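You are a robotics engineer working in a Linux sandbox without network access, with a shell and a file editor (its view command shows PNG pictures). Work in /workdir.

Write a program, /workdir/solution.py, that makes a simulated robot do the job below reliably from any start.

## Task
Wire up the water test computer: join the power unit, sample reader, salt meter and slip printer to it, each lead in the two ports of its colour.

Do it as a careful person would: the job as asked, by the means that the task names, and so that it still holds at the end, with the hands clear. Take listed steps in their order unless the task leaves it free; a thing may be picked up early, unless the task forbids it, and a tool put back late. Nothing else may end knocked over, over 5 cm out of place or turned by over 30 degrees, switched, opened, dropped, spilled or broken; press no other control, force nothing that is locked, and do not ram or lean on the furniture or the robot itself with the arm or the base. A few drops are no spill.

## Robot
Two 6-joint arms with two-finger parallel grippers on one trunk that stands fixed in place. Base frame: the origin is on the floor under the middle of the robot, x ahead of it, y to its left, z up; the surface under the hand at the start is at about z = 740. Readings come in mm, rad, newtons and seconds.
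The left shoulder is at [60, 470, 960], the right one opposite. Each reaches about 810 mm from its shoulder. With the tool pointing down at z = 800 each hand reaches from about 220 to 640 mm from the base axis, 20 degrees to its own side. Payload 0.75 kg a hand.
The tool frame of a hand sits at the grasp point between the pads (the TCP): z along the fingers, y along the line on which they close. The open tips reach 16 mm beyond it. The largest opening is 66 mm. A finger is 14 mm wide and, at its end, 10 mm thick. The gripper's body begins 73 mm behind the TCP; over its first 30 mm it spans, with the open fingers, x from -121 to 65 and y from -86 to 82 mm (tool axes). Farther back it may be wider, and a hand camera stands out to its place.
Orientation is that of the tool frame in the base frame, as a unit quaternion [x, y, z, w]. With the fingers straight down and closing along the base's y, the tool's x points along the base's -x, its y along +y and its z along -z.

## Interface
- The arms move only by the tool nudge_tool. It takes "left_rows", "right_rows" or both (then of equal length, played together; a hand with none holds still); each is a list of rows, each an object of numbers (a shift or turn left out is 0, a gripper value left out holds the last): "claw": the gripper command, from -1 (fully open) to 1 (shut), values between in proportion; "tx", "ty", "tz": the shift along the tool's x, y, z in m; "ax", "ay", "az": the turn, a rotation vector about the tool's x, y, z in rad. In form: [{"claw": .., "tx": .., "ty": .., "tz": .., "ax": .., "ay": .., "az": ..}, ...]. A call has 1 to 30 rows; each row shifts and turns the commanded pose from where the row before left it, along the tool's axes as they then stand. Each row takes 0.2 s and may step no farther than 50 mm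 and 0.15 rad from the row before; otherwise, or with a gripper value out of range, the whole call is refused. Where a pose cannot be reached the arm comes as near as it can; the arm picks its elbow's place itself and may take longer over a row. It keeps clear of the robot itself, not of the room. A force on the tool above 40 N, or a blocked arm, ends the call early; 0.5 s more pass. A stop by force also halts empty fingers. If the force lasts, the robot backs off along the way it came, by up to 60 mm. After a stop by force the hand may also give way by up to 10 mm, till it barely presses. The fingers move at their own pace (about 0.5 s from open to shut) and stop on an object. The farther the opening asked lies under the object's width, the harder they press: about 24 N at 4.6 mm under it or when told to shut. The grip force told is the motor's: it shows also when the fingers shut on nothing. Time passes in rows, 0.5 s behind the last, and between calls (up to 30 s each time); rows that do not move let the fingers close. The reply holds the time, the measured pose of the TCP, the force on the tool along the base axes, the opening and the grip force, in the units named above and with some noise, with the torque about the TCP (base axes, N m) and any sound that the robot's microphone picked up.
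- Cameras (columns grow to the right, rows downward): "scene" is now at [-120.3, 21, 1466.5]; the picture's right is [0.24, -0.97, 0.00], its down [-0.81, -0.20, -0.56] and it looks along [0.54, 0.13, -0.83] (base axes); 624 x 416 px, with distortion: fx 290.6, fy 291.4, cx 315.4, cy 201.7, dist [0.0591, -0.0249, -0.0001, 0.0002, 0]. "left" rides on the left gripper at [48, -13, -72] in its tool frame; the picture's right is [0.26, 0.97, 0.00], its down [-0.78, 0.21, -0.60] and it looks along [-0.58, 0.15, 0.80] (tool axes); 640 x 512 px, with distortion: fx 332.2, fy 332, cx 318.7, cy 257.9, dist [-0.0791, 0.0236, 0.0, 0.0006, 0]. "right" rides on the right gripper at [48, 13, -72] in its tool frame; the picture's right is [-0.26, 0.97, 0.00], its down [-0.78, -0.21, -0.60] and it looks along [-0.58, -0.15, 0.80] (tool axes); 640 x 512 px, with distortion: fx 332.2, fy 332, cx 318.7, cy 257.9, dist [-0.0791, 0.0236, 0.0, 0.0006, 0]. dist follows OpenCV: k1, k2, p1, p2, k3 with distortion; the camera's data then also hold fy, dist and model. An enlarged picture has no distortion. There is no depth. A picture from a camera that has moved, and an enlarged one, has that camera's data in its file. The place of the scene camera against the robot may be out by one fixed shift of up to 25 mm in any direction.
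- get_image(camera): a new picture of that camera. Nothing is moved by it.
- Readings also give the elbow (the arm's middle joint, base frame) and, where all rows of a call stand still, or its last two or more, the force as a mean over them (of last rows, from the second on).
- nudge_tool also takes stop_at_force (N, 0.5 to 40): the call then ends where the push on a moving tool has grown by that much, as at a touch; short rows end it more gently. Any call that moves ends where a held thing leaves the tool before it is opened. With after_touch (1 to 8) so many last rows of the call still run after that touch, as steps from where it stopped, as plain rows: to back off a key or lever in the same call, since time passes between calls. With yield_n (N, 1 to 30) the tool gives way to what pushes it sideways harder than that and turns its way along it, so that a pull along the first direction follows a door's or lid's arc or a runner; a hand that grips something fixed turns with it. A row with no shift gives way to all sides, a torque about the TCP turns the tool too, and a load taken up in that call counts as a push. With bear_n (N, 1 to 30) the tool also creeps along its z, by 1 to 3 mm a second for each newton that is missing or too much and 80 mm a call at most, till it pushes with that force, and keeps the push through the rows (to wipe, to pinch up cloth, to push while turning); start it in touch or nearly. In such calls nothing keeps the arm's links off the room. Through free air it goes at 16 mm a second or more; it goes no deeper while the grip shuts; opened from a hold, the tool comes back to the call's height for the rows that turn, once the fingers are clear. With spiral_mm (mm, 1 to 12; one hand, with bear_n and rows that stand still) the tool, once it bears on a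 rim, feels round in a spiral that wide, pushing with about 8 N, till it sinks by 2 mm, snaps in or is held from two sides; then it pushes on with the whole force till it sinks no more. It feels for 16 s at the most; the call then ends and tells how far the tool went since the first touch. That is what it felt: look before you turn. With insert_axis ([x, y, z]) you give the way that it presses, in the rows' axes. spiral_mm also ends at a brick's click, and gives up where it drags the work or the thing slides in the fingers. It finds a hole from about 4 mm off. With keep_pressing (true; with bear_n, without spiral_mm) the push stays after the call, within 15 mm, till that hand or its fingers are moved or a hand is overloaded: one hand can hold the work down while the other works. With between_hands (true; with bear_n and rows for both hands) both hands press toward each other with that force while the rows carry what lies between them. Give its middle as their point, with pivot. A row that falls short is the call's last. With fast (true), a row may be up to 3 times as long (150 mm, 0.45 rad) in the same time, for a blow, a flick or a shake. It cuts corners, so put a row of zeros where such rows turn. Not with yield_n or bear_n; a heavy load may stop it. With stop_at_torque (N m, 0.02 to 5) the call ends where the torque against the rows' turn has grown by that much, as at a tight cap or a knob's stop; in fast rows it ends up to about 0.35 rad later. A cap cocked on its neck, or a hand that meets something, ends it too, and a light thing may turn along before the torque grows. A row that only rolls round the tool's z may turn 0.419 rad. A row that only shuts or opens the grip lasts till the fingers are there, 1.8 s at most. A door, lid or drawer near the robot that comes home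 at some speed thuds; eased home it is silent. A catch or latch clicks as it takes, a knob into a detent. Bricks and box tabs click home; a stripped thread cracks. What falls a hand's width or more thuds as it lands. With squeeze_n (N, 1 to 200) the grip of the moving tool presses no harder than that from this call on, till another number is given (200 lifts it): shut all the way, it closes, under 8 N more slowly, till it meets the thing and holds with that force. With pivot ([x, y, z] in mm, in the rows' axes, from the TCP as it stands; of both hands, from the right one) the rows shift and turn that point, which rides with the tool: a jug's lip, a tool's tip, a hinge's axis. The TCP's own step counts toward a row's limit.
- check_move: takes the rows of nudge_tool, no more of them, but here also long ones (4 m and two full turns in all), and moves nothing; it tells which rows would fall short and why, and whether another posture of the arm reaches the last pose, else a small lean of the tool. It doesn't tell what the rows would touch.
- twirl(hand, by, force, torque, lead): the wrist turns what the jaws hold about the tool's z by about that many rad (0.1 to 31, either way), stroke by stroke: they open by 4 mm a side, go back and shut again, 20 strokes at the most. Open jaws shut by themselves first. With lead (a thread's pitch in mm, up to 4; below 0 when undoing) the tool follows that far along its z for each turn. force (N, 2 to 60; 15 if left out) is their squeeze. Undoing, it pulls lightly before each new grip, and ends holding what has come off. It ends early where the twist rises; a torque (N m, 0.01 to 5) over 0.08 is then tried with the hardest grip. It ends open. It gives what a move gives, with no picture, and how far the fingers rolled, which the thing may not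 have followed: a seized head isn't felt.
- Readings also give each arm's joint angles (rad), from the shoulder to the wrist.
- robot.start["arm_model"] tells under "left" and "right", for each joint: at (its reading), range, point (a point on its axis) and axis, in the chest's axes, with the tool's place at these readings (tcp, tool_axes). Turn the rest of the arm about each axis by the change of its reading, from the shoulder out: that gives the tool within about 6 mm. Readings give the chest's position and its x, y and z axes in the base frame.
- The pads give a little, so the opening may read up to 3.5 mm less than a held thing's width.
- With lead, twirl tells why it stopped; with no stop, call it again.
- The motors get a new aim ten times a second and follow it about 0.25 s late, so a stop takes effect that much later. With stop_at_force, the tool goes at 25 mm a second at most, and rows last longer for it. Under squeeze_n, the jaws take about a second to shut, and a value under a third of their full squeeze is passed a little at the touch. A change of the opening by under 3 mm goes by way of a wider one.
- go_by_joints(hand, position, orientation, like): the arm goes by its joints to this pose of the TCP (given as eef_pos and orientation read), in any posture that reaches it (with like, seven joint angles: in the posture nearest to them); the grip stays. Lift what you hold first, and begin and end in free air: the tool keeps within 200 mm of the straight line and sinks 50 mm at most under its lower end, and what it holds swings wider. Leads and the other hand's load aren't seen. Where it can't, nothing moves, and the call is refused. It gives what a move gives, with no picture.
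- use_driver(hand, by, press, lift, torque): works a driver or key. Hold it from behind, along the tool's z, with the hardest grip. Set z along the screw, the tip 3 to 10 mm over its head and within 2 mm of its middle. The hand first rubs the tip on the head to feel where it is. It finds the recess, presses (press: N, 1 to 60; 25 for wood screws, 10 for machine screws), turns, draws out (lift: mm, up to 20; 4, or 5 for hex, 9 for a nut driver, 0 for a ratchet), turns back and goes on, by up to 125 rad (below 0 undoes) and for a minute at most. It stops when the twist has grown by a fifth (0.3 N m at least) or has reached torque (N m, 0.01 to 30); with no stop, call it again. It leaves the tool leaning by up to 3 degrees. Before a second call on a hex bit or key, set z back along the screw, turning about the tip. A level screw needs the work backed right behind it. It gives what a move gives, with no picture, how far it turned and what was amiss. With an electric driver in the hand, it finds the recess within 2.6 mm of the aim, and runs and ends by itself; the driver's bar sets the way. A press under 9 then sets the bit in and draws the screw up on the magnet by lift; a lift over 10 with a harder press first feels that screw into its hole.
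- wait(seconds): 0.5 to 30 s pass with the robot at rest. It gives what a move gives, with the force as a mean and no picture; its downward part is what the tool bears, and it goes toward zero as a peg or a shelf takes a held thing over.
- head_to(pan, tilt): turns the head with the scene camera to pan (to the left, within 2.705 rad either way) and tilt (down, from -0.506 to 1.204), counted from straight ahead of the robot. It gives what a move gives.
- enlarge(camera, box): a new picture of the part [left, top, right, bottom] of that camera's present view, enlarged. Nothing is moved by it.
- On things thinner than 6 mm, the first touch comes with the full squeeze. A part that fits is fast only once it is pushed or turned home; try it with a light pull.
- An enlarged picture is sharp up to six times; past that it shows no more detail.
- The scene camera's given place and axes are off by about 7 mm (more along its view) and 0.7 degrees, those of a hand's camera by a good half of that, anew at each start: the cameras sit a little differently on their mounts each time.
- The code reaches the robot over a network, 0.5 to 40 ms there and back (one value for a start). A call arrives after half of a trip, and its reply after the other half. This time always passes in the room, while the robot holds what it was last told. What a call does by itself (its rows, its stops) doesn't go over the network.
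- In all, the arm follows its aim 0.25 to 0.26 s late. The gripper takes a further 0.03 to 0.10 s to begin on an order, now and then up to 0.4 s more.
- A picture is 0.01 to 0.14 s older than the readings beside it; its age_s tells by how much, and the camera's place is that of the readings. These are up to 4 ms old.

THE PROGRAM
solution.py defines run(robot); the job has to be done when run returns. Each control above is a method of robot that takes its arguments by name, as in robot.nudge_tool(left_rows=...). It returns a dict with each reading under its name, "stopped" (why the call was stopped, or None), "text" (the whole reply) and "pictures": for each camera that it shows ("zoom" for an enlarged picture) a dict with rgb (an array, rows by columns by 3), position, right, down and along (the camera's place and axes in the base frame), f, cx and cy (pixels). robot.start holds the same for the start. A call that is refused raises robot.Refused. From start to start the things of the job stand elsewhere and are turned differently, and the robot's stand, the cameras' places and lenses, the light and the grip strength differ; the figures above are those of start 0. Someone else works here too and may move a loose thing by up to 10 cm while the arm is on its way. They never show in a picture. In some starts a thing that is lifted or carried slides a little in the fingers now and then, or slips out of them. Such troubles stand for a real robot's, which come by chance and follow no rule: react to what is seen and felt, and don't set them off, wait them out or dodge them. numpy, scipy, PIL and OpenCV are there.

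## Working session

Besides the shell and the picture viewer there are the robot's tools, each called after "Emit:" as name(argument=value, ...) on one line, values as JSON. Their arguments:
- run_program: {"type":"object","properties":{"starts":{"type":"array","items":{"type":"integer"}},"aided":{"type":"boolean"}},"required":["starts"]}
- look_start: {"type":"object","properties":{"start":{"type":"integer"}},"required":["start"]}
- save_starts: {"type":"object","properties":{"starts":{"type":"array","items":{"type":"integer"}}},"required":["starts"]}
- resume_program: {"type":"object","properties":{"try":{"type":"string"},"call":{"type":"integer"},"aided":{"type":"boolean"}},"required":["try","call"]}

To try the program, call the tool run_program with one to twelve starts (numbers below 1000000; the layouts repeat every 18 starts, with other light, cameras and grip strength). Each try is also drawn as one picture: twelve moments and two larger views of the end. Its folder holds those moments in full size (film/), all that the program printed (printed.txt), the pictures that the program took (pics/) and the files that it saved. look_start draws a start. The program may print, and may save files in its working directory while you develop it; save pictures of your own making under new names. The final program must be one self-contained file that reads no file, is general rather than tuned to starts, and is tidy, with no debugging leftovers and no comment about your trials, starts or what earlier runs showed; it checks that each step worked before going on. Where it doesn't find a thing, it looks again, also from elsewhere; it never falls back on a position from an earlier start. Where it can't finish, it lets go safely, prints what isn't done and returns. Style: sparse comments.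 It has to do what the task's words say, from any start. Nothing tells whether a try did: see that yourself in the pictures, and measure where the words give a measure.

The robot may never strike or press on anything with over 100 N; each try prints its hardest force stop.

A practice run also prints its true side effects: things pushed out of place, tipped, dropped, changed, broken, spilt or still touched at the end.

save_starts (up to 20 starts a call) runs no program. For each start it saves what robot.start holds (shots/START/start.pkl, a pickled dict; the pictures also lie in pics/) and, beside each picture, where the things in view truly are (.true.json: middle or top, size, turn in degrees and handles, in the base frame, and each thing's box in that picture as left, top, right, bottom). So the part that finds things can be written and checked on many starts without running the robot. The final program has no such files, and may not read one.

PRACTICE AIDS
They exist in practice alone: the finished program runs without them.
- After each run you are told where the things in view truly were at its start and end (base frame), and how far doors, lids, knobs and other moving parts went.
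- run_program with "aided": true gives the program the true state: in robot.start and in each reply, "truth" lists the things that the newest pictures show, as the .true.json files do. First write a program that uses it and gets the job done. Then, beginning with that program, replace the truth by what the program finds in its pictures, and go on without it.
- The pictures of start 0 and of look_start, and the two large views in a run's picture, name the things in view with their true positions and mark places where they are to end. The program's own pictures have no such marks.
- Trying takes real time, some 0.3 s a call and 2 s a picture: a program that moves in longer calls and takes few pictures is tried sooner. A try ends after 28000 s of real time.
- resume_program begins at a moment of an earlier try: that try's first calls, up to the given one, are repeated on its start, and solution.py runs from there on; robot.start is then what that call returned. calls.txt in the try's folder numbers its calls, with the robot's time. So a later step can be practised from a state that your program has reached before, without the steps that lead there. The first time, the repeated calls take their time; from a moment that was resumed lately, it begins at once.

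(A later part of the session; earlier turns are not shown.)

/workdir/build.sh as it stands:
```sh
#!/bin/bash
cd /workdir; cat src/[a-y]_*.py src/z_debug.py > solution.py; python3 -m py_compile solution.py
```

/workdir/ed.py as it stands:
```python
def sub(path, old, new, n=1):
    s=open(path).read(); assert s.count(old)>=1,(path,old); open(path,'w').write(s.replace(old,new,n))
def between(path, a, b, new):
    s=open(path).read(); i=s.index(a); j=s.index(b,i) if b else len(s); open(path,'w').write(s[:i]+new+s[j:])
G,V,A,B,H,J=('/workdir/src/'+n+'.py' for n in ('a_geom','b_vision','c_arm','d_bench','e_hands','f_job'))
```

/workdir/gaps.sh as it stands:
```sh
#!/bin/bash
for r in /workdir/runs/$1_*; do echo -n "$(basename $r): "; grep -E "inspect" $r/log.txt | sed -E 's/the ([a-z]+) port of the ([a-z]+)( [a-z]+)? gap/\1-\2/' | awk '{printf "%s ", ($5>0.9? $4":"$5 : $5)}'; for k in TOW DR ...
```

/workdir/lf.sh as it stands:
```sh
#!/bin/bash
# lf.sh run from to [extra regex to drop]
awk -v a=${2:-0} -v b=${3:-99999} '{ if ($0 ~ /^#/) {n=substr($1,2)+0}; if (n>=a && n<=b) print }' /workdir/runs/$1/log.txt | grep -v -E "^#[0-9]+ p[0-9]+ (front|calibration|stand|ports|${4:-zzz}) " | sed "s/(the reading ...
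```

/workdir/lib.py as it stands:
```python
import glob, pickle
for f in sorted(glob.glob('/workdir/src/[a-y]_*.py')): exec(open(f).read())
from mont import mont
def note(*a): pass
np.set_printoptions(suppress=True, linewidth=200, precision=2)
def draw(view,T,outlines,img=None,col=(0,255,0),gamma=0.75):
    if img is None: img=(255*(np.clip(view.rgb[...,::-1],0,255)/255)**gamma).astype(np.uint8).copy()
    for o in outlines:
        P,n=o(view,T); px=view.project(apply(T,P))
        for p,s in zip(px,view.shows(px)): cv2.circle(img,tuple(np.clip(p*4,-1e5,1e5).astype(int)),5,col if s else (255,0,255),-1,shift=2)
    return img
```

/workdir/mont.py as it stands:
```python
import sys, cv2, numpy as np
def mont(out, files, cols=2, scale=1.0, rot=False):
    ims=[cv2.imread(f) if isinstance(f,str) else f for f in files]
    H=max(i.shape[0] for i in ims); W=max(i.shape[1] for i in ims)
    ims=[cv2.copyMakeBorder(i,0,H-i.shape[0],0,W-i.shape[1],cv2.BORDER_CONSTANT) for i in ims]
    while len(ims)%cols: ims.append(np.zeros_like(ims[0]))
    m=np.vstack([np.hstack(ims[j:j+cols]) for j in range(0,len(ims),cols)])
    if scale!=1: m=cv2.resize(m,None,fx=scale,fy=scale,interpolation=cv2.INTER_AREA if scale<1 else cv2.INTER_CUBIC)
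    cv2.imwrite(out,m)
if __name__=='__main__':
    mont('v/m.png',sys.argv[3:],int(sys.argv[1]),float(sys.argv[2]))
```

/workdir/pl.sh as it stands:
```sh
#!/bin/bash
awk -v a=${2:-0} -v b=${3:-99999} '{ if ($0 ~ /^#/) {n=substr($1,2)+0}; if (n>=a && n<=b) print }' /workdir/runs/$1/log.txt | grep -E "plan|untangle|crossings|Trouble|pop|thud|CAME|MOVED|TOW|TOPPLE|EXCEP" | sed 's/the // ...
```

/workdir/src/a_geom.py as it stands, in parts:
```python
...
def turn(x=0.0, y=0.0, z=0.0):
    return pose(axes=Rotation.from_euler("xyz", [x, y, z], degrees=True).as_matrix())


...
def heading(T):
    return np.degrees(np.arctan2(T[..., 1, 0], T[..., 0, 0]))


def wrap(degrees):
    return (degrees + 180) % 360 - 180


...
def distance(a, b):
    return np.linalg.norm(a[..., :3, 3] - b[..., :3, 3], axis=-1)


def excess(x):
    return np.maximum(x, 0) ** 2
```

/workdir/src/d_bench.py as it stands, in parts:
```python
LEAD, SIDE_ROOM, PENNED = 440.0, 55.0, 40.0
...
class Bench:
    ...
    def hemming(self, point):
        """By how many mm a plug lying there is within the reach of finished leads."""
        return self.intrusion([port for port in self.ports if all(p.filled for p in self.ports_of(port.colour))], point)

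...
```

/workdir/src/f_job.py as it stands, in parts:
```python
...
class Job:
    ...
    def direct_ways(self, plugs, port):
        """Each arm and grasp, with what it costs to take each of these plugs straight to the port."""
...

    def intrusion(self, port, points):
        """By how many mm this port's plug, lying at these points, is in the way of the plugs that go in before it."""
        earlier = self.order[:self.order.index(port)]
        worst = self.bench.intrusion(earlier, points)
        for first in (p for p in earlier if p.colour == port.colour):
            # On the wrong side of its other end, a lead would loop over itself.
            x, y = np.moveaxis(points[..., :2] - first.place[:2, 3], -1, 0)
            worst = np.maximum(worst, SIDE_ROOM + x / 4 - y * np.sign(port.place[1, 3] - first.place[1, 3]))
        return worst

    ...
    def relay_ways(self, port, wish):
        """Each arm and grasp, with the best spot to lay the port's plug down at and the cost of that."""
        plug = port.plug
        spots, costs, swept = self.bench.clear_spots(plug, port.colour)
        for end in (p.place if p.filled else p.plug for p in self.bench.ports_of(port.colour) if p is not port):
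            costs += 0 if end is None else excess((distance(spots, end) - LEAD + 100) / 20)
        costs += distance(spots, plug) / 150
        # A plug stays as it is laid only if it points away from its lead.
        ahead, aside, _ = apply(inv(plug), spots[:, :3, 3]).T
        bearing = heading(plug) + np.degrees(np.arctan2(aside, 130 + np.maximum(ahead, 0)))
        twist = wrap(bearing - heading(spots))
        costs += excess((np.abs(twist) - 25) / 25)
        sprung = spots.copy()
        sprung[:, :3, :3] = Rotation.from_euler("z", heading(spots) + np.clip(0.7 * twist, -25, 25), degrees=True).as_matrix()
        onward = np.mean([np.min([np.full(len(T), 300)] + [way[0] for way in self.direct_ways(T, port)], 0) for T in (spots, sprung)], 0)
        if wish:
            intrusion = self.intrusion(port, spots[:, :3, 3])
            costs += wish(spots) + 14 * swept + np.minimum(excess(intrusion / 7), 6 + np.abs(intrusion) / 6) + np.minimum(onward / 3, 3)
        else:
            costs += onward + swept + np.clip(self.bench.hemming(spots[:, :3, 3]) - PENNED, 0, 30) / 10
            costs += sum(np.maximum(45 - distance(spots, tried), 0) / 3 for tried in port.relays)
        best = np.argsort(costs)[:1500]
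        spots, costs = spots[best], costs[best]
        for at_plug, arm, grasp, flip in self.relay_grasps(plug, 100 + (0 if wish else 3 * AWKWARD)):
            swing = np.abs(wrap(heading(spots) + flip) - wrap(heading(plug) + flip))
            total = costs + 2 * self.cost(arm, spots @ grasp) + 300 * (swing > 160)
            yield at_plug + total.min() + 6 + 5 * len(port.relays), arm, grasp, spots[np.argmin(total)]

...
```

```bash
cd /workdir && sed -e 's/^ims=\[\]/ims=[]; lib.note=lambda *a: print("   ",*[x if not isinstance(x,np.ndarray) else (x[:2,3].round(),heading(x).round()) for x in a]) if a[0]=="plan" else 0/' t25.py > t25c.py && time python3 t25c.py 7 | sed 's/array//g; s/np.float64//g; s/the //g' | cut -c1-150
```

```text
    plan red port of computer (([ 245., -212.]), (-7.0)) right tilt -15.000000000000002 cost 13.171851347439194 spot (([ 220., -150.]), (0.0)) wish
    plan red port of salt meter (([ 226., -364.]), (-7.0)) right tilt -15.000000000000002 cost 18.05548854712788 spot (([ 304., -420.]), (-72.0)) 
    plan red port of salt meter (([ 304., -420.]), (-72.0)) right tilt 20.000000000000007 cost 0.015625 spot None 
    plan blue port of computer (([376., 129.]), (5.0)) left tilt 20.000000000000007 cost 22.47043808954242 spot (([364.,  84.]), (18.0)) wish
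    plan blue port of computer (([364.,  84.]), (18.0)) left tilt 14.0 cost 35.452260288789745 spot (([364.,  84.]), (18.0)) wish
    plan blue port of sample reader (([363., 282.]), (5.0)) left tilt 20.000000000000007 cost 0.015625 spot None 
    plan blue port of computer (([364.,  84.]), (18.0)) left tilt 14.0 cost 35.452260288789745 spot (([364.,  84.]), (18.0)) wish
    plan black port of computer (([287.,  -2.]), (-7.0)) left tilt 14.0 cost 0.3421105444003521 spot None 
    plan blue port of computer (([364.,  84.]), (18.0)) left tilt 14.0 cost 34.713028299512 spot (([292.,  12.]), (0.0)) wish
    plan black port of power unit (([290., 154.]), (-6.0)) left tilt 14.0 cost 0.43877490521543194 spot None 
    plan yellow port of computer (([361.,  30.]), (-36.0)) left tilt 14.0 cost 6.729309535492105 spot (([364., -24.]), (-18.0)) 
    plan yellow port of computer (([364., -24.]), (-18.0)) right tilt 20.000000000000007 cost 0.015625 spot None 
    plan yellow port of slip printer (([269., -93.]), (-37.0)) right tilt 7.016709298534876e-15 cost 118.90637513348825 spot (([328., -42.]), (0.0)) 
    plan yellow port of slip printer (([328., -42.]), (0.0)) right tilt 14.0 cost 0.7316111395255048 spot None 
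    plan blue port of computer (([292.,  12.]), (0.0)) right tilt 20.000000000000007 cost 0.10261736871874025 spot None 
    plan red port of computer (([ 220., -150.]), (0.0)) right tilt -15.000000000000002 cost 25.908203050135047 spot (([ 328., -420.]), (-90.0)) 
    plan red port of computer (([ 328., -420.]), (-90.0)) right tilt 25.999999999999993 cost 6.817559783149823 spot None 
 7 redLw(210,-150,0°r-15) redRr(121,-420,-72°r-15) redR bluRw(66,84,18°l20) bluL blaR bluRw(138,12,0°l14) blaL yelLr(66,-24,-18°l14) yelL yelRr(102,-4
real	1m2.307s
user	0m57.720s
sys	0m4.335s
```

```bash
cd /workdir && python3 - <<'E'
from ed import *
between(J,'''        twist = wrap(bearing''','''        for at_plug, arm, grasp, flip in self.relay_grasps''','''        twist = wrap(bearing - heading(spots))
        costs += excess((np.abs(twist) - 25) / 25)
        if wish:
            intrusion = self.intrusion(port, spots[:, :3, 3])
            costs += wish(spots) + 14 * swept + np.minimum(excess(intrusion / 7), 6 + np.abs(intrusion) / 6)
        else:
            costs += swept + np.clip(self.bench.hemming(spots[:, :3, 3]) - PENNED, 0, 30) / 10
            costs += sum(np.maximum(45 - distance(spots, tried), 0) / 3 for tried in port.relays)
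        best = np.argsort(costs)[:1500 if wish else 3500]
        spots, costs = spots[best], costs[best]
        sprung = spots @ np.array([turn(z=angle) for angle in np.clip(0.7 * twist[best], -25, 25)])
        onward = np.maximum(self.onward(spots, port), np.minimum(self.onward(sprung, port), 7))
        costs += np.minimum(onward / 3, 3) if wish else onward
        best = np.argsort(costs)[:1500]
        spots, costs = spots[best], costs[best]
''')
sub(J,'''    def intrusion(self, port, points):''','''    def onward(self, plugs, port):
        return np.min([np.full(len(plugs), 300)] + [way[0] for way in self.direct_ways(plugs, port)], 0)

    def intrusion(self, port, points):''')
E
./build.sh; (python3 t25.py 0 1 2 3 7 > v/d1.txt &  python3 t25.py 9 13 14 15 > v/d2.txt; wait); cat v/d1.txt v/d2.txt
```

```text
 0 redLw(190,-110,-18°r14) redR bluL yelRw(106,-146,0°r14) yelLr(166,34,36°l14) yelL yelR blaR blaL bluRr(106,-2,0°l0) bluR redL
 1 redLw(196,-249,0°r20) redLw(220,-213,0°r0) yelRw(136,-159,0°r14) redR bluRw(168,74,0°l14) bluL blaLw(108,74,0°l14) blaLw(96,146,0°l14) blaR blaL yelL yelR bluR redLr(153,-87,18°r0) redL
 2 redLw(173,-213,0°r14) redLw(197,-195,0°r0) redR bluRw(197,129,0°l14) bluL blaLw(113,147,0°l14) blaR blaL yelL yelR bluRr(125,3,0°l14) bluR redLr(125,-51,-18°r0) redL
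 3 redLw(210,-157,0°r14) redR bluRw(225,220,0°l14) bluL yelRw(78,-157,0°r14) yelL yelR blaR blaL bluRr(155,22,-18°l14) bluR redLr(138,-67,-18°r14) redL
 7 redLw(210,-150,0°r-15) redRr(114,-132,89°r-15) redR bluRw(78,84,0°l20) bluRw(66,-42,-18°l20) bluL blaR blaL yelLr(90,12,0°l14) yelL yelRr(102,-132,0°r0) yelR bluR redLr(162,-42,0°r-15) redL
 9 redLw(211,-207,0°r14) redR bluRw(208,170,18°l14) bluL yelLw(135,44,0°l14) blaR blaL yelLr(213,-27,0°l14) yelL yelR bluR redLr(220,-99,0°r14) redL
13 redLw(197,-118,0°r14) redR bluRw(198,223,0°l14) bluL blaLw(66,205,0°l26) blaRw(146,151,0°l14) yelRw(72,-154,0°r14) yelLr(100,-28,-18°l14) yelL yelR blaLw(66,169,0°l20) blaR blaL bluRr(124,-10,0°l0) bluR redLr(136,-46,-18°r14) redL
14 redLw(211,-219,18°r14) redR bluRw(210,158,0°l14) bluL blaLw(174,104,0°l14) blaR blaL yelL yelR bluR redLr(201,-111,18°r14) redL
15 redLw(226,-192,-18°r20) redR bluRw(221,204,0°l14) bluL yelRw(130,-282,-18°r14) yelLw(82,-156,-18°l38) blaLw(86,150,18°l14) blaRr(122,-84,0°r26) blaR blaL yelL yelR bluR redL
```

```bash
cd /workdir && cp -r src v/src_new && rm -rf /tmp/oldrun && mkdir /tmp/oldrun && sed 's#/workdir/src/#/workdir/old/src_v10/#' lib.py > /tmp/oldrun/lib.py && cp t25c.py layouts.py mont.py /tmp/oldrun/ && ln -s /workdir/shots /tmp/oldrun/shots && mkdir /tmp/oldrun/v && (cd /tmp/oldrun && python3 t25c.py 7 | sed 's/array//g; s/np.float64//g; s/the //g' | cut -c1-150 | head -5) & (cd /workdir; python3 t25c.py 7 | sed 's/array//g; s/np.float64//g; s/the //g' | cut -c1-150 | head -5 > v/d1.txt); wait; cat /workdir/v/d1.txt; rm -rf /workdir/v/src_new
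```

```text
    plan red port of computer (([ 245., -212.]), (-7.0)) right tilt -15.000000000000002 cost 13.171851347439194 spot (([ 220., -150.]), (0.0)) wish
    plan red port of salt meter (([ 226., -364.]), (-7.0)) right tilt -15.000000000000002 cost 15.699301766541726 spot (([ 304., -420.]), (-72.0)) 
    plan red port of salt meter (([ 304., -420.]), (-72.0)) right tilt 20.000000000000007 cost 0.015625 spot None 
    plan blue port of computer (([376., 129.]), (5.0)) left tilt 20.000000000000007 cost 19.45587767784467 spot (([364.,  66.]), (-18.0)) wish
    plan blue port of computer (([364.,  66.]), (-18.0)) left tilt 7.016709298534876e-15 cost 18.8313560937986 spot (([256., 120.]), (0.0)) wish
    plan red port of computer (([ 245., -212.]), (-7.0)) right tilt -15.000000000000002 cost 13.171851347439194 spot (([ 220., -150.]), (0.0)) wish
    plan red port of salt meter (([ 226., -364.]), (-7.0)) right tilt -15.000000000000002 cost 18.91898582563805 spot (([ 316., -132.]), (90.0)) 
    plan red port of salt meter (([ 316., -132.]), (90.0)) right tilt 20.000000000000007 cost 0.14317602040816327 spot None 
    plan blue port of computer (([376., 129.]), (5.0)) left tilt 20.000000000000007 cost 22.608783040571886 spot (([352.,  84.]), (0.0)) wish
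    plan blue port of computer (([352.,  84.]), (0.0)) left tilt 20.000000000000007 cost 35.59627966588576 spot (([364., -42.]), (-18.0)) wish
```

Emit:
run_program(starts=[162,169,171,177,164,163])

```text
start 162: the program ran to its end; ended at 929 s after 661 calls; force stops 1, the hardest at 40 N; side effects: none; picture: runs/033_start162/film.png
truly, at the start (base frame, mm): blue lead middle [258.0, 400.0, 743.0]; blue plug middle [399.0, 420.0, 747.0], turned -115.0 degrees; blue plug middle [335.0, 280.0, 747.0], turned -115.0 degrees; black lead middle [325.0, 88.0, 743.0]; black plug middle [395.0, 211.0, 747.0], turned -60.0 degrees; black plug middle [469.0, 77.0, 747.0], turned -66.0 degrees; yellow lead middle [286.0, 43.0, 744.0]; yellow plug middle [386.0, 149.0, 747.0], turned -75.0 degrees; yellow plug middle [424.0, -1.0, 747.0], turned -76.0 degrees; red lead middle [306.0, -227.0, 743.0]; red plug middle [431.0, -154.0, 747.0], turned -92.0 degrees; red plug middle [426.0, -308.0, 747.0], turned -92.0 degrees; test computer middle [605.0, 50.0, 877.0], turned -90.0 degrees; sample reader middle [578.0, 295.0, 791.0], turned -90.0 degrees
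truly, at the end (base frame, mm): blue lead middle [400.0, 156.0, 756.0]; blue plug middle [487.0, 295.0, 780.0], turned -90.0 degrees; blue plug middle [515.0, 19.0, 780.0], turned -91.0 degrees; black lead middle [404.0, 287.0, 761.0]; black plug middle [486.0, 448.0, 780.0], turned -84.0 degrees; black plug middle [515.0, 143.0, 780.0], turned -91.0 degrees; yellow lead middle [411.0, -184.0, 759.0]; yellow plug middle [517.0, -44.0, 781.0], turned -89.0 degrees; yellow plug middle [513.0, -321.0, 780.0], turned -88.0 degrees; red lead middle [408.0, -48.0, 758.0]; red plug middle [517.0, 81.0, 780.0], turned -89.0 degrees; red plug middle [517.0, -173.0, 780.0], turned -90.0 degrees; power unit middle [576.0, 456.0, 783.0], turned -85.0 degrees; reagent tablet box middle [350.0, 740.0, 748.0], turned 7.0 degrees; sample reader middle [578.0, 295.0, 791.0], turned -90.0 degrees; slip printer middle [602.0, -317.0, 805.0], turned -87.0 degrees
Trouble: the yellow plug sits badly in the fingers.
Trouble: the plug did not snap into the yellow port of the computer.
Trouble: the plug did not snap into the yellow port of the computer.
All four leads are plugged in.

start 169: the program ran to its end; ended at 826 s after 622 calls; force stops 0; side effects: none; picture: runs/033_start169/film.png
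truly, at the start (base frame, mm): blue lead middle [254.0, 196.0, 743.0]; blue plug middle [367.0, 283.0, 747.0], turned -85.0 degrees; blue plug middle [380.0, 129.0, 747.0], turned -85.0 degrees; black lead middle [173.0, 86.0, 744.0]; black plug middle [294.0, 154.0, 748.0], turned -96.0 degrees; black plug middle [291.0, -2.0, 747.0], turned -97.0 degrees; yellow lead middle [220.0, 39.0, 743.0]; yellow plug middle [364.0, 28.0, 747.0], turned -126.0 degrees; yellow plug middle [272.0, -95.0, 747.0], turned -127.0 degrees; red lead middle [118.0, -272.0, 739.0]; red plug middle [250.0, -212.0, 747.0], turned -97.0 degrees; red plug middle [230.0, -364.0, 747.0], turned -97.0 degrees; salt meter middle [490.0, -231.0, 780.0], turned -95.0 degrees; test computer middle [505.0, 0.0, 877.0], turned -90.0 degrees; sample reader middle [492.0, 248.0, 791.0], turned -87.0 degrees; slip printer middle [496.0, -382.0, 805.0], turned -93.0 degrees
truly, at the end (base frame, mm): blue lead middle [306.0, 105.0, 755.0]; blue plug middle [401.0, 243.0, 780.0], turned -87.0 degrees; blue plug middle [414.0, -30.0, 780.0], turned -91.0 degrees; black lead middle [314.0, 247.0, 758.0]; black plug middle [403.0, 399.0, 780.0], turned -90.0 degrees; black plug middle [415.0, 93.0, 779.0], turned -90.0 degrees; yellow lead middle [310.0, -231.0, 758.0]; yellow plug middle [416.0, -93.0, 780.0], turned -90.0 degrees; yellow plug middle [409.0, -378.0, 780.0], turned -92.0 degrees; red lead middle [301.0, -99.0, 756.0]; red plug middle [417.0, 31.0, 780.0], turned -90.0 degrees; red plug middle [403.0, -223.0, 780.0], turned -95.0 degrees; power unit middle [493.0, 399.0, 783.0], turned -90.0 degrees; slip printer middle [497.0, -382.0, 805.0], turned -92.0 degrees; reagent tablet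 box middle [250.0, 690.0, 748.0], turned 7.0 degrees; sample reader middle [492.0, 248.0, 791.0], turned -87.0 degrees
Trouble: the plug slipped out of the fingers.
All four leads are plugged in.

start 171: the program ran to its end; ended at 600 s after 450 calls; force stops 0; side effects: none; picture: runs/033_start171/film.png
truly, at the start (base frame, mm): blue lead middle [328.0, 405.0, 743.0]; blue plug middle [430.0, 505.0, 747.0], turned -78.0 degrees; blue plug middle [461.0, 354.0, 747.0], turned -78.0 degrees; black lead middle [356.0, 122.0, 744.0]; black plug middle [422.0, 249.0, 747.0], turned -60.0 degrees; black plug middle [498.0, 116.0, 747.0], turned -61.0 degrees; yellow lead middle [373.0, 4.0, 744.0]; yellow plug middle [502.0, 67.0, 748.0], turned -97.0 degrees; yellow plug middle [486.0, -86.0, 747.0], turned -96.0 degrees; red lead middle [334.0, -246.0, 743.0]; red plug middle [444.0, -152.0, 747.0], turned -82.0 degrees; red plug middle [466.0, -304.0, 747.0], turned -82.0 degrees; sample reader middle [635.0, 342.0, 791.0], turned -87.0 degrees; power unit middle [655.0, 492.0, 783.0], turned -90.0 degrees; test computer middle [637.0, 102.0, 877.0], turned -84.0 degrees
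truly, at the end (base frame, mm): blue lead middle [445.0, 197.0, 757.0]; blue plug middle [544.0, 337.0, 780.0], turned -87.0 degrees; blue plug middle [550.0, 63.0, 780.0], turned -85.0 degrees; black lead middle [458.0, 340.0, 760.0]; black plug middle [565.0, 492.0, 780.0], turned -90.0 degrees; black plug middle [538.0, 186.0, 780.0], turned -86.0 degrees; yellow lead middle [447.0, -139.0, 760.0]; yellow plug middle [559.0, 1.0, 780.0], turned -84.0 degrees; yellow plug middle [545.0, -278.0, 780.0], turned -88.0 degrees; red lead middle [434.0, -8.0, 757.0]; red plug middle [547.0, 124.0, 780.0], turned -84.0 degrees; red plug middle [540.0, -127.0, 780.0], turned -88.0 degrees; reagent tablet box middle [400.0, 790.0, 748.0], turned 7.0 degrees; power unit middle [655.0, 492.0, 783.0], turned -90.0 degrees; sample reader middle [635.0, 342.0, 791.0], turned -87.0 degrees; slip printer middle [634.0, -275.0, 805.0], turned -88.0 degrees
truly, parts that move: white mailer right inner wall turns from 90 (shut) to 0 (open) degrees: 0 at the start, 0 to 0 on the way, 0 at the end
All four leads are plugged in.

start 177: the program ran to its end; ended at 619 s after 470 calls; force stops 0; side effects: none; picture: runs/033_start177/film.png
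truly, at the start (base frame, mm): blue lead middle [248.0, 426.0, 742.0]; blue plug middle [376.0, 490.0, 747.0], turned -96.0 degrees; blue plug middle [360.0, 337.0, 747.0], turned -96.0 degrees; black lead middle [336.0, 28.0, 743.0]; black plug middle [414.0, 151.0, 747.0], turned -66.0 degrees; black plug middle [475.0, 10.0, 747.0], turned -67.0 degrees; yellow lead middle [285.0, 17.0, 744.0]; yellow plug middle [422.0, 68.0, 747.0], turned -100.0 degrees; yellow plug middle [390.0, -77.0, 747.0], turned -99.0 degrees; red lead middle [332.0, -165.0, 743.0]; red plug middle [468.0, -116.0, 747.0], turned -102.0 degrees; red plug middle [436.0, -266.0, 747.0], turned -102.0 degrees; sample reader middle [600.0, 328.0, 791.0], turned -93.0 degrees; test computer middle [597.0, 96.0, 877.0], turned -90.0 degrees; salt meter middle [605.0, -122.0, 780.0], turned -90.0 degrees; power unit middle [588.0, 478.0, 783.0], turned -87.0 degrees
truly, at the end (base frame, mm): blue lead middle [404.0, 203.0, 757.0]; blue plug middle [510.0, 332.0, 780.0], turned -92.0 degrees; blue plug middle [506.0, 66.0, 780.0], turned -91.0 degrees; black lead middle [402.0, 329.0, 758.0]; black plug middle [498.0, 474.0, 780.0], turned -87.0 degrees; black plug middle [507.0, 189.0, 780.0], turned -91.0 degrees; yellow lead middle [403.0, -128.0, 758.0]; yellow plug middle [508.0, 3.0, 780.0], turned -90.0 degrees; yellow plug middle [510.0, -268.0, 780.0], turned -96.0 degrees; red lead middle [404.0, 0.0, 758.0]; red plug middle [509.0, 127.0, 780.0], turned -90.0 degrees; red plug middle [517.0, -122.0, 780.0], turned -90.0 degrees; power unit middle [588.0, 478.0, 783.0], turned -88.0 degrees; reagent tablet box middle [350.0, 790.0, 748.0], turned 7.0 degrees; sample reader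 middle [600.0, 328.0, 791.0], turned -93.0 degrees; slip printer middle [598.0, -278.0, 805.0], turned -96.0 degrees
truly, parts that move: white mailer right inner wall turns from 90 (shut) to 0 (open) degrees: 0 at the start, 0 to 0 on the way, 0 at the end
All four leads are plugged in.

start 164: the program ran to its end; ended at 593 s after 450 calls; force stops 0; side effects: none; picture: runs/033_start164/film.png
truly, at the start (base frame, mm): blue lead middle [210.0, 312.0, 743.0]; blue plug middle [324.0, 399.0, 747.0], turned -85.0 degrees; blue plug middle [336.0, 245.0, 747.0], turned -85.0 degrees; black lead middle [239.0, 22.0, 744.0]; black plug middle [367.0, 87.0, 747.0], turned -96.0 degrees; black plug middle [351.0, -66.0, 747.0], turned -95.0 degrees; yellow lead middle [255.0, -72.0, 743.0]; yellow plug middle [388.0, -16.0, 747.0], turned -99.0 degrees; yellow plug middle [363.0, -168.0, 747.0], turned -99.0 degrees; red lead middle [249.0, -307.0, 743.0]; red plug middle [370.0, -227.0, 747.0], turned -89.0 degrees; red plug middle [373.0, -381.0, 747.0], turned -89.0 degrees; sample reader middle [543.0, 245.0, 791.0], turned -87.0 degrees; test computer middle [552.0, 9.0, 877.0], turned -90.0 degrees; salt meter middle [528.0, -221.0, 780.0], turned -93.0 degrees; power unit middle [534.0, 417.0, 783.0], turned -81.0 degrees
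truly, at the end (base frame, mm): blue lead middle [352.0, 108.0, 756.0]; blue plug middle [453.0, 240.0, 780.0], turned -87.0 degrees; blue plug middle [461.0, -23.0, 779.0], turned -90.0 degrees; black lead middle [355.0, 244.0, 758.0]; black plug middle [445.0, 402.0, 780.0], turned -81.0 degrees; black plug middle [461.0, 102.0, 780.0], turned -91.0 degrees; yellow lead middle [351.0, -220.0, 760.0]; yellow plug middle [463.0, -85.0, 780.0], turned -88.0 degrees; yellow plug middle [447.0, -368.0, 780.0], turned -96.0 degrees; red lead middle [343.0, -86.0, 757.0]; red plug middle [464.0, 39.0, 780.0], turned -90.0 degrees; red plug middle [440.0, -217.0, 780.0], turned -93.0 degrees; reagent tablet box middle [300.0, 690.0, 748.0], turned 7.0 degrees; power unit middle [534.0, 417.0, 783.0], turned -81.0 degrees; slip printer middle [536.0, -376.0, 805.0], turned -96.0 degrees; sample reader middle [543.0, 245.0, 791.0], turned -87.0 degrees
truly, parts that move: white mailer right inner wall turns from 90 (shut) to 0 (open) degrees: 0 at the start, 0 to 0 on the way, 0 at the end
All four leads are plugged in.

start 163: the program ran to its end; ended at 632 s after 488 calls; force stops 0; side effects: none; picture: runs/033_start163/film.png
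truly, at the start (base frame, mm): blue lead middle [264.0, 435.0, 743.0]; blue plug middle [396.0, 491.0, 747.0], turned -100.0 degrees; blue plug middle [370.0, 339.0, 747.0], turned -100.0 degrees; black lead middle [285.0, 62.0, 744.0]; black plug middle [391.0, 155.0, 747.0], turned -82.0 degrees; black plug middle [418.0, 4.0, 747.0], turned -82.0 degrees; yellow lead middle [256.0, 14.0, 743.0]; yellow plug middle [397.0, 51.0, 747.0], turned -107.0 degrees; yellow plug middle [349.0, -96.0, 747.0], turned -108.0 degrees; red lead middle [287.0, -207.0, 743.0]; red plug middle [415.0, -139.0, 747.0], turned -94.0 degrees; red plug middle [403.0, -293.0, 747.0], turned -94.0 degrees; test computer middle [546.0, 98.0, 877.0], turned -92.0 degrees; sample reader middle [549.0, 330.0, 791.0], turned -91.0 degrees; salt meter middle [550.0, -128.0, 780.0], turned -94.0 degrees; power unit middle [536.0, 469.0, 783.0], turned -93.0 degrees
truly, at the end (base frame, mm): blue lead middle [352.0, 205.0, 757.0]; blue plug middle [458.0, 331.0, 780.0], turned -90.0 degrees; blue plug middle [455.0, 69.0, 780.0], turned -92.0 degrees; black lead middle [351.0, 333.0, 758.0]; black plug middle [446.0, 474.0, 781.0], turned -93.0 degrees; black plug middle [459.0, 193.0, 780.0], turned -92.0 degrees; yellow lead middle [347.0, -126.0, 758.0]; yellow plug middle [456.0, 7.0, 780.0], turned -91.0 degrees; yellow plug middle [445.0, -272.0, 780.0], turned -96.0 degrees; red lead middle [352.0, 3.0, 758.0]; red plug middle [459.0, 131.0, 780.0], turned -91.0 degrees; red plug middle [464.0, -124.0, 780.0], turned -93.0 degrees; power unit middle [536.0, 469.0, 783.0], turned -93.0 degrees; sample reader middle [549.0, 330.0, 791.0], turned -91.0 degrees; slip printer middle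 [533.0, -281.0, 805.0], turned -95.0 degrees; reagent tablet box middle [300.0, 790.0, 748.0], turned 7.0 degrees
All four leads are plugged in.
```

```bash
cd /workdir; ./gaps.sh 033; ./pl.sh 033_start162; W=120 ./lf.sh 033_start162 0 999 | grep -E "yellow port of comp" | head; ./pl.sh 033_start169
```

```text
033_start162: 0.80 0.70 0.50 0.30 0.20 0.52 0.70 0.60 | DRAW 2 | BACK OUT 6 |  wide  16 
033_start163: yellow-computer:1.30 yellow-computer:1.30 0.30 blue-computer:1.00 0.80 0.70 0.50 0.60 0.60 0.30 0.60 0.40 | DRAW 5 
033_start164: 0.40 0.60 0.30 0.10 blue-computer:1.00 blue-computer:1.00 0.80 0.50 0.30 0.20 | DRAW 1 
033_start169: 0.30 0.40 black-computer:1.70 black-computer:2.10 black-computer:1.00 0.20 0.10 0.90 0.40 0.30 | DRAW 4 
033_start171: 0.50 0.40 0.40 0.30 0.20 0.52 0.40 0.10 | TOW 1 | DRAW 7 
033_start177: 0.50 0.30 0.40 0.20 0.10 0.70 0.40 0.20 | TOW 1 | DRAW 4 
#36 p3 plan red computer <420 -159 y-3> right t14 c8.14 spot <304 -78 y-18> wish
#53 p5 plan red salt meter <414 -309 y-15> right t20 c0.02 
#88 p13 plan blue computer <333 269 y-24> left t0 c10.57 spot <304 210 y-18> wish
#105 p15 plan blue sample reader <397 406 y-21> left t14 c0.97 
#140 p24 crossings ((yellow, [248.7 99.5 743.0]))
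#140 p24 untangle (yellow) 100.44
#141 p24 plan yellow slip printer <415 -8 y12> right t14 c6.71 spot <412 -114 y0> wish
#157 p26 untangle (yellow) 98.63
#158 p26 plan yellow computer <380 139 y23> left t14 c8.81 spot <352 66 y18> 
#175 p28 untangle (yellow) 50.35
#176 p28 plan yellow computer <349 72 y12> right t38 c2.01 
Trouble: yellow plug sits badly in fingers.
#199 p32 untangle () -79.09
#200 p32 plan yellow computer <416 -39 y-18> right t44 c2.56 
Trouble: plug did not snap into yellow computer.
#288 p50 plan yellow computer <389 -51 y-9> right t44 c3.05 
Trouble: plug did not snap into yellow computer.
#364 p69 plan yellow computer <415 -18 y-3> left t14 c24.16 spot <304 -6 y0> wish
#381 p71 plan yellow slip printer <416 -118 y9> right t20 c0.02 
#420 p80 plan black computer <465 67 y23> left t20 c0.02 
#456 p88 plan black power unit <390 204 y0> left t14 c0.34 
#494 p96 plan blue computer <307 217 y-30> left t14 c11.86 spot <424 12 y0> 
#511 p98 plan blue computer <421 15 y-36> left t32 c4.13 
#546 p106 plan red computer <321 -64 y56> right t14 c8.95 spot <388 -6 y0> 
#563 p108 plan red computer <394 -6 y6> left t26 c0.29 
#598 p116 plan yellow computer <310 -33 y75> right t32 c4.10 
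#158 p26 plan yellow port of computer <380 139 747 y23> left tilt 14.00 cost 8.81 spot <352 66 747 y18> 
#176 p28 plan yellow port of computer <349 72 747 y12> right tilt 38.00 cost 2.01 spot None 
#200 p32 plan yellow port of computer <416 -39 747 y-18> right tilt 44.00 cost 2.56 spot None 
Trouble: plug did not snap into yellow port of computer.
#288 p50 plan yellow port of computer <389 -51 747 y-9> right tilt 44.00 cost 3.05 spot None 
Trouble: plug did not snap into yellow port of computer.
#364 p69 plan yellow port of computer <415 -18 747 y-3> left tilt 14.00 cost 24.16 spot <304 -6 747 y0> wish
#598 p116 plan yellow port of computer <310 -33 747 y75> right tilt 32.00 cost 4.10 spot None 
#653 p132 inspect yellow port of computer gap 0.52 0.99 41 0.49 [0.2 2.1 0.7 -0.0 -0.3 -1.4] [-0.7 0.0 -0.0 0.0 0.0] 50
#33 p3 plan red computer <258 -193 y-9> right t-15 c12.73 spot <232 -132 y0> wish
#64 p10 plan red salt meter <238 -347 y-6> right t0 c14.69 spot <352 -186 y0> 
#92 p16 plan red salt meter <345 -178 y18> right t20 c0.02 
#135 p28 plan blue computer <394 149 y6> left t20 c23.01 spot <376 102 y0> wish
#163 p34 plan blue computer <376 94 y0> left t14 c37.75 spot <364 102 y18> wish
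#164 p34 plan blue sample reader <381 304 y6> left t26 c0.15 
#214 p47 crossings ()
#218 p48 crossings ()
#218 p48 untangle () 69.24
#219 p48 plan blue computer <377 95 y-9> left t14 c29.58 spot <316 120 y-36> wish
#220 p48 plan black computer <302 16 y-9> left t20 c0.08 
#264 p60 plan blue computer <377 95 y-9> left t14 c29.27 spot <316 120 y-18> wish
#265 p60 plan black power unit <319 175 y-12> left t14 c0.34 
#310 p73 plan yellow computer <375 48 y-36> left t14 c7.03 spot <364 -6 y-18> 
Trouble: plug slipped out of fingers.
#336 p79 plan yellow computer <343 78 y-33> left t20 c13.66 spot <328 30 y0> 
#364 p85 plan yellow computer <322 25 y-21> right t14 c0.34 
#411 p98 plan yellow slip printer <281 -81 y9> right t0 c8.50 spot <352 -96 y-18> 
#438 p104 plan yellow slip printer <348 -90 y-3> right t14 c0.73 
#483 p116 plan blue computer <374 96 y-15> left t38 c4.49 
#533 p128 plan red computer <236 -114 y0> right t0 c15.24 spot <316 -24 y0> 
#551 p130 plan red computer <319 -19 y3> left t20 c0.32 
```

```bash
cd /workdir && W=140 ./lf.sh 033_start162 176 250 | grep -v -E " (loose|plug2|miss|wide) " | head -60; d=runs/033_start162/dbg; python3 mont.py 3 0.6 $d/031.jpg $d/035.jpg $d/036.jpg $d/037.jpg $d/039.jpg $d/040.jpg
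```

```text
#176 p28 plan yellow port of computer <349 72 747 y12> right tilt 38.00 cost 2.01 spot None 
#178 p29 plug yellow 0.68 0.97 [-8.6 5.6 -2.0 2.4 2.4 1.5]
#184 p30 grip -3.00 0 17.20
#186 p31 held [7.0 0.1 -7.0 0.6 20.1 -0.2] 0.90 51
#187 p32 port [-6.0 -0.0 -3.6 2.3 -0.1 0.3] 0.87 135
Trouble: yellow plug sits badly in fingers.
#199 p32 untangle () -79.09
#200 p32 plan yellow port of computer <416 -39 747 y-18> right tilt 44.00 cost 2.56 spot None 
#202 p33 register right [7.6 12.0 0.5] 0.91
#204 p34 plug yellow 0.69 0.97 [-5.0 -2.3 -3.2 1.9 3.1 0.9]
#209 p35 grip -1.00 0 16.70
#209 p35 DRAW BACK
#212 p36 held [1.5 -0.1 0.0 0.0 0.2 0.2] 0.77 44
#214 p37 held [1.2 -0.0 0.1 0.0 0.7 0.4] 0.89 43
#215 p38 port [-3.9 -4.5 -4.4 1.9 -0.8 -0.8] 0.99 159
#217 p39 held [0.3 -0.1 -0.1 0.0 -0.6 -0.0] 0.69 44 0.39
#217 p39 near [-0.6 0.8 1.4 0.1 0.0 0.4] 0.97 77 tip [-22.0 -1.4 -4.0 -0.4 0.1 -0.2]
#219 p40 held [2.7 -0.0 -3.7 -0.1 13.7 -0.1] 0.86 51 10.53
#219 p40 near [1.1 0.5 0.3 0.1 0.1 -0.0] 0.60 68 tip [-7.6 0.3 -7.9 0.1 13.5 -0.1]
#221 p41 held [1.9 -0.1 0.1 0.2 -0.2 0.0] 0.86 28 1.94
#221 p41 near [-1.1 -2.2 -2.8 -0.0 0.1 -0.0] 0.00 39 tip [2.0 1.5 4.1 0.2 -0.1 -0.1]
#222 p41 enter [3.5 0.4 1.3] [-8.9 -12.7 6.0]
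#223 p41 enter [6.0 0.5 1.2] [-10.6 -13.8 6.1]
#224 p41 enter [6.3 0.9 0.7] [-12.5 -8.0 7.0]
#225 p41 enter [5.9 3.4 -0.1] [-9.8 -6.4 6.0]
#226 p41 enter [6.0 -1.5 -3.4] [6.0 15.9 -10.2]
#227 p41 enter [6.2 -0.1 -3.0] [-14.9 -15.7 6.9]
#228 p41 enter [6.0 0.7 -1.4] [-4.9 -2.6 -6.3]
#229 p41 enter [5.9 0.8 -1.1] [4.4 14.7 -10.0]
#230 p41 enter [6.1 1.0 0.4] [-9.0 -6.4 -5.3]
#231 p41 enter [6.2 1.2 0.1] [-14.9 -11.9 6.8]
#232 p42 held [0.2 -0.2 -0.1 0.0 0.3 0.1] 0.77 51 0.33
#232 p42 near [-0.9 -1.9 -2.5 -0.0 0.1 -0.0] 0.00 42 tip [7.1 3.1 2.5 0.4 0.3 -0.1]
#233 p42 seat [6.1 1.0 -0.3] [-16.4 -11.3 6.5] False
#234 p42 seat [6.2 0.8 -0.4] [-18.1 -7.7 6.4] False
#235 p42 seat [6.3 0.8 -0.6] [-25.7 -18.3 7.3] False
#236 p42 seat [6.4 0.7 -0.8] [-22.6 -8.3 5.0] False
#237 p42 seat [6.4 0.8 -0.9] [-31.5 -20.8 9.0] False
#238 p42 seat [6.7 0.6 -0.9] [-28.9 -14.7 8.3] False
#238 p42 BACK OUT
#241 p43 held [-1.5 0.1 -0.1 -0.1 0.1 -0.0] 0.71 28 1.48
#241 p43 near [0.6 0.9 3.9 0.3 0.1 0.0] 0.00 49 tip [-23.5 -1.8 -6.9 -0.5 0.2 -0.2]
#243 p44 held [1.7 -0.0 0.1 0.1 -0.2 -0.0] 0.74 27 1.74
#243 p44 near [-0.6 -2.5 -3.0 0.0 0.1 -0.0] 0.76 31 tip [-7.1 3.4 6.8 0.5 -0.5 0.2]
#245 p45 held [-0.1 0.1 -0.0 0.1 -0.0 -0.0] 0.81 27 0.13
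#245 p45 near [-0.4 -0.1 0.9 -0.0 0.0 0.0] 0.00 34 tip [-0.3 1.1 0.2 -0.0 0.0 0.1]
#246 p45 enter [3.0 0.5 1.2] [-9.4 -12.9 6.9]
#247 p45 enter [3.3 1.4 -0.6] [-13.0 -12.8 6.7]
#248 p45 enter [3.3 1.7 -0.8] [-10.8 -8.7 6.1]
#249 p45 enter [3.2 0.5 -1.5] [5.0 16.2 -11.0]
#250 p45 enter [3.2 -0.0 -1.4] [0.3 5.1 -8.4]
```

View /workdir/v/m.png

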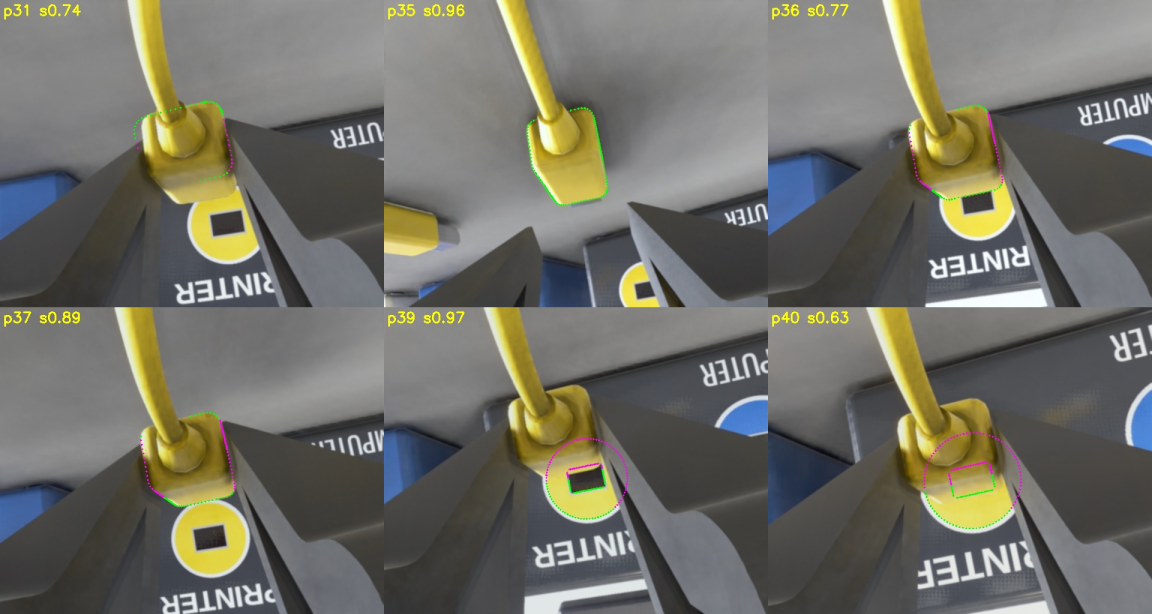

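```bash
cd /workdir && grep -n "^def \|^class " src/b_vision.py; sed -n '/^class Fit/,/^def fit_mount/p' src/b_vision.py | head -230
```

```text
3:class View:
105:def coarsely(work, image):
111:def sample_at(image, pixels):
116:def finger(side, width):
120:def fingers(width):
124:def find_edges(image, pixels, normals, reach):
139:class Fit:
181:def along_edges(view, T, edges, inside, spacing=1.0):
193:def finger_outline(width):
206:def plug_solids(view, T, colour):
218:def silhouette(view, T, colour, parts=slice(None)):
227:def hull(pixels):
231:def plug_outline(colour):
253:def oval_outline(wide, high, count):
262:def hole_outline(colour):
271:def slide(T, parts, offsets):
287:def grid(*spans):
293:def fit_mount(shots):
301:def plug_template(view, T, colour, zoom):
317:def search_plugs(view, colour, allowed, guess=None):
348:def distinct(found, gap):
356:def first_good(fits, enough):
364:def fit_plug(view, colour, guess, spread):
376:def fit_held(view, colour, guess, search=False):
388:def lead_shadow(view, colour, plug):
396:def port_parts(view, colour):
402:def disc_likeness(view, colour, white_share=15):
409:def fit_port(view, colour, guess, reach, spread, least=30):
424:def search_ports(view, colour):
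453:def table_map(view, image):
459:def map_distance(mask):
463:def search_gaps(view, colour, over, allowed):
474:def search_crossings(view, bright, dark, allowed):
490:def fit_seated(view, colour, guess, reach):
505:def front_gap(view, port):
class Fit:
    """A pose moved till a model's outlines lie on the picture's edges.

    parts holds (view, image, outline); outline(view, pose) gives model points and their outward
    image normals. prior is the expected pose, spread its doubt in mm and degrees along its own axes.
    """

    def __init__(self, start, parts, spread, reaches=(3, 2, 1.2, 0.8, 0.5, 0.5), prior=None):
        prior = start if prior is None else prior
        pull = 1 / np.r_[spread[:3], np.radians(spread[3:])]
        self.pose, self.count, self.support, self.doubt = start, 0, 0.0, np.array(spread, float)
        for reach in reaches:
            slopes, gaps, weights = (np.concatenate(x) for x in zip(*(self.measure(*p, reach) for p in parts)))
            if len(gaps) < 8:
                self.count, self.support = 0, 0.0
                return
            off, step = to_vector(inv(prior) @ self.pose), np.zeros(6)
            for tolerance in reach * np.array([0.6, 0.4, 0.3, 0.2, 0.2]):
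                w = weights / (1 + ((gaps - slopes @ step) / tolerance) ** 2) ** 2 / (0.1 + 0.3 * reach) ** 2
                system = slopes.T @ (slopes * w[:, None]) + np.diag(pull ** 2)
                step = np.linalg.solve(system, slopes.T @ (w * gaps) - pull ** 2 * off)
            self.pose = self.pose @ from_vector(step)
        self.count = len(gaps)
        self.support = float(np.mean((weights > 0.25) * np.exp(-0.5 * ((gaps - slopes @ step) / 0.25) ** 2)))
        self.doubt = np.sqrt(np.diag(np.linalg.inv(system))) * np.repeat([1, np.degrees(1)], 3)

    def measure(self, view, image, outline, reach):
        points, normals = outline(view, self.pose)
        seen = view.shows(view.project(apply(self.pose, points)))
        points, normals = points[seen], normals[seen]
        if len(points) < 3:
            return np.zeros((0, 6)), np.zeros(0), np.zeros(0)
        pixels = view.project(apply(self.pose, points))
        scale = view.scale(apply(self.pose, points).mean(0))
        offsets, strengths = find_edges(image, pixels, normals, max(reach * scale, 1.5))
        moved = [view.project(apply(self.pose @ from_vector(1e-4 * e), points)) - pixels for e in np.eye(6)]
        slopes = np.column_stack([np.sum(m * normals, 1) for m in moved]) / 1e-4
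        weights = np.clip(strengths / max(0.5 * np.percentile(strengths, 70), 6), 0, 1) ** 2
        weights *= view.shows(pixels + offsets[:, None] * normals)
        return slopes / scale, offsets / scale, weights


def along_edges(view, T, edges, inside, spacing=1.0):
    """Points along straight model edges, with image normals that point away from the point inside."""
    points, normals = [], []
    for a, b in edges:
        count = max(1, int(round(np.linalg.norm(b - a) / spacing)))
        pa, pb, pc = view.project(apply(T, [a, b, inside]))
        normal = unit((pb - pa)[::-1] * [1, -1])
        points.append(a + (b - a) * (np.arange(count)[:, None] + 0.5) / count)
        normals.append(np.tile(normal * np.sign(normal @ (pa - pc)), (count, 1)))
    return np.vstack(points), np.vstack(normals)


def finger_outline(width):
    def outline(view, T):
        found = []
        for side in (-1, 1):
            c = finger(side, width)
            edges = [(c[0], c[2]), (c[1], c[1] + 0.6 * (c[5] - c[1])), (c[2], c[2] + 0.6 * (c[6] - c[2]))]
            if side * inv(T)[1] @ view.camera[:, 3] < width / 2 - 3:
                edges.append((c[0], c[1]))
            found.append(along_edges(view, T, edges, c[[0, 1, 2, 5, 6]].mean(0)))
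        return tuple(np.vstack(x) for x in zip(*found))
    return outline


def plug_solids(view, T, colour):
    """Point clouds whose hulls are the body, the boot, the lead's first stretch and the pin."""
    eye = unit(apply(inv(T), view.camera[:3, 3]))
    across = unit(np.cross(eye, [0.8, 0.6, 0]))
    ball = ring(12) @ np.array([across, np.cross(eye, across)]) * BODY_ROUND
    body = (corners(BODY - BODY_ROUND)[:, None] + ball).reshape(-1, 3)
    boot, lead = (np.vstack([np.column_stack([np.full(12, x), ring(12) * r]) for x, r in ends])
                  for ends in (BOOT, ((BOOT[1][0], 3.5), (-45, 4.0))))
    length, wide, high = PIN[colour]
    return body, boot, lead, corners((length / 2, wide, high)) + [BODY[0] + length / 2, 0, 0]


def silhouette(view, T, colour, parts=slice(None)):
    mask = np.zeros_like(view.hidden)
    for solid in plug_solids(view, T, colour)[parts]:
        outline = cv2.convexHull(view.project(apply(T, solid)).astype(np.int32))
        cv2.fillConvexPoly(mask, outline, 1)
        cv2.polylines(mask, [outline], True, 1, int(1.6 * view.scale(T[:3, 3])) + 1)
    return mask > 0


def hull(pixels):
    return cv2.convexHull(pixels.astype(np.float32), returnPoints=False).ravel()


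def plug_outline(colour):
    def outline(view, T):
        solids = plug_solids(view, T, colour)
        pixels = [view.project(apply(T, s)) for s in solids]
        orders = [hull(p) for p in pixels]
        margin = 0.6 * view.scale(T[:3, 3])
        from_front = apply(inv(T), view.camera[:3, 3])[0] > BODY[0]
        found = []
        for k in (0, 1):
            loop = solids[k][orders[k]]
            edges = [(a, b) for a, b in zip(loop, np.roll(loop, 1, 0)) if np.linalg.norm(a - b) > 0.5]
            points, normals = along_edges(view, T, edges, loop.mean(0))
            keep = np.ones(len(points), bool)
            for other in (1 - k, 2, 3)[:2 + from_front]:
                shape = pixels[other][orders[other]].astype(np.float32)
                keep &= [cv2.pointPolygonTest(shape, tuple(p), True) < -margin
                         for p in view.project(apply(T, points))]
            found.append((points[keep], normals[keep]))
        return tuple(np.vstack(x) for x in zip(*found))
    return outline


def oval_outline(wide, high, count):
    def outline(view, T):
        points = np.column_stack([np.zeros(count), ring(count) * [wide, high]])
        pixels = view.project(apply(T, points))
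        normals = unit((np.roll(pixels, 1, 0) - np.roll(pixels, -1, 0))[:, ::-1] * [1, -1])
        return points, normals * np.sign(np.sum(normals * (pixels - pixels.mean(0)), 1))[:, None]
    return outline


def hole_outline(colour):
    wide, high = HOLE[colour]
    if colour not in FLAT_PINS:
        return oval_outline(wide, high, 24)
    edges = [(np.array([0, -wide + 0.7, s * high]), np.array([0, wide - 0.7, s * high])) for s in (-1, 1)]
    edges += [(np.array([0, s * wide, -high + 0.7]), np.array([0, s * wide, high - 0.7])) for s in (-1, 1)]
    return lambda view, T: along_edges(view, T, edges, np.zeros(3), 0.5)


def slide(T, parts, offsets):
    """Of the pose shifted by each of these offsets, the one whose outlines meet the most edge."""
    score = np.zeros(len(offsets))
    for view, image, outline in parts:
        points, normals = outline(view, T)
        blur = max(0.4 * view.scale(T[:3, 3]), 1)
        soft = cv2.GaussianBlur(image, (0, 0), blur)
        slopes = [cv2.Sobel(soft, cv2.CV_32F, *d, scale=blur / 8) for d in ((1, 0), (0, 1))]
        pixels = view.project(apply(T, points)[None] + offsets[:, None])
        seen = view.shows(pixels)
        gx, gy = (sample_at(s, pixels) for s in slopes)
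        fall = -(gx * normals[:, 0] + gy * normals[:, 1])
        score += np.sum(seen * np.maximum(fall, 0) ** 3 / (gx ** 2 + gy ** 2 + 1) / (np.abs(fall) + 4), 1)
    return pose(offsets[np.argmax(score)]) @ T


def grid(*spans):
    """All offsets within (reach, step) along each axis."""
    axes = [np.arange(-int(reach / step), int(reach / step) + 1) * step for reach, step in spans]
    return np.stack(np.meshgrid(*axes), -1).reshape(-1, len(spans)).astype(float)


def fit_mount(shots):
```

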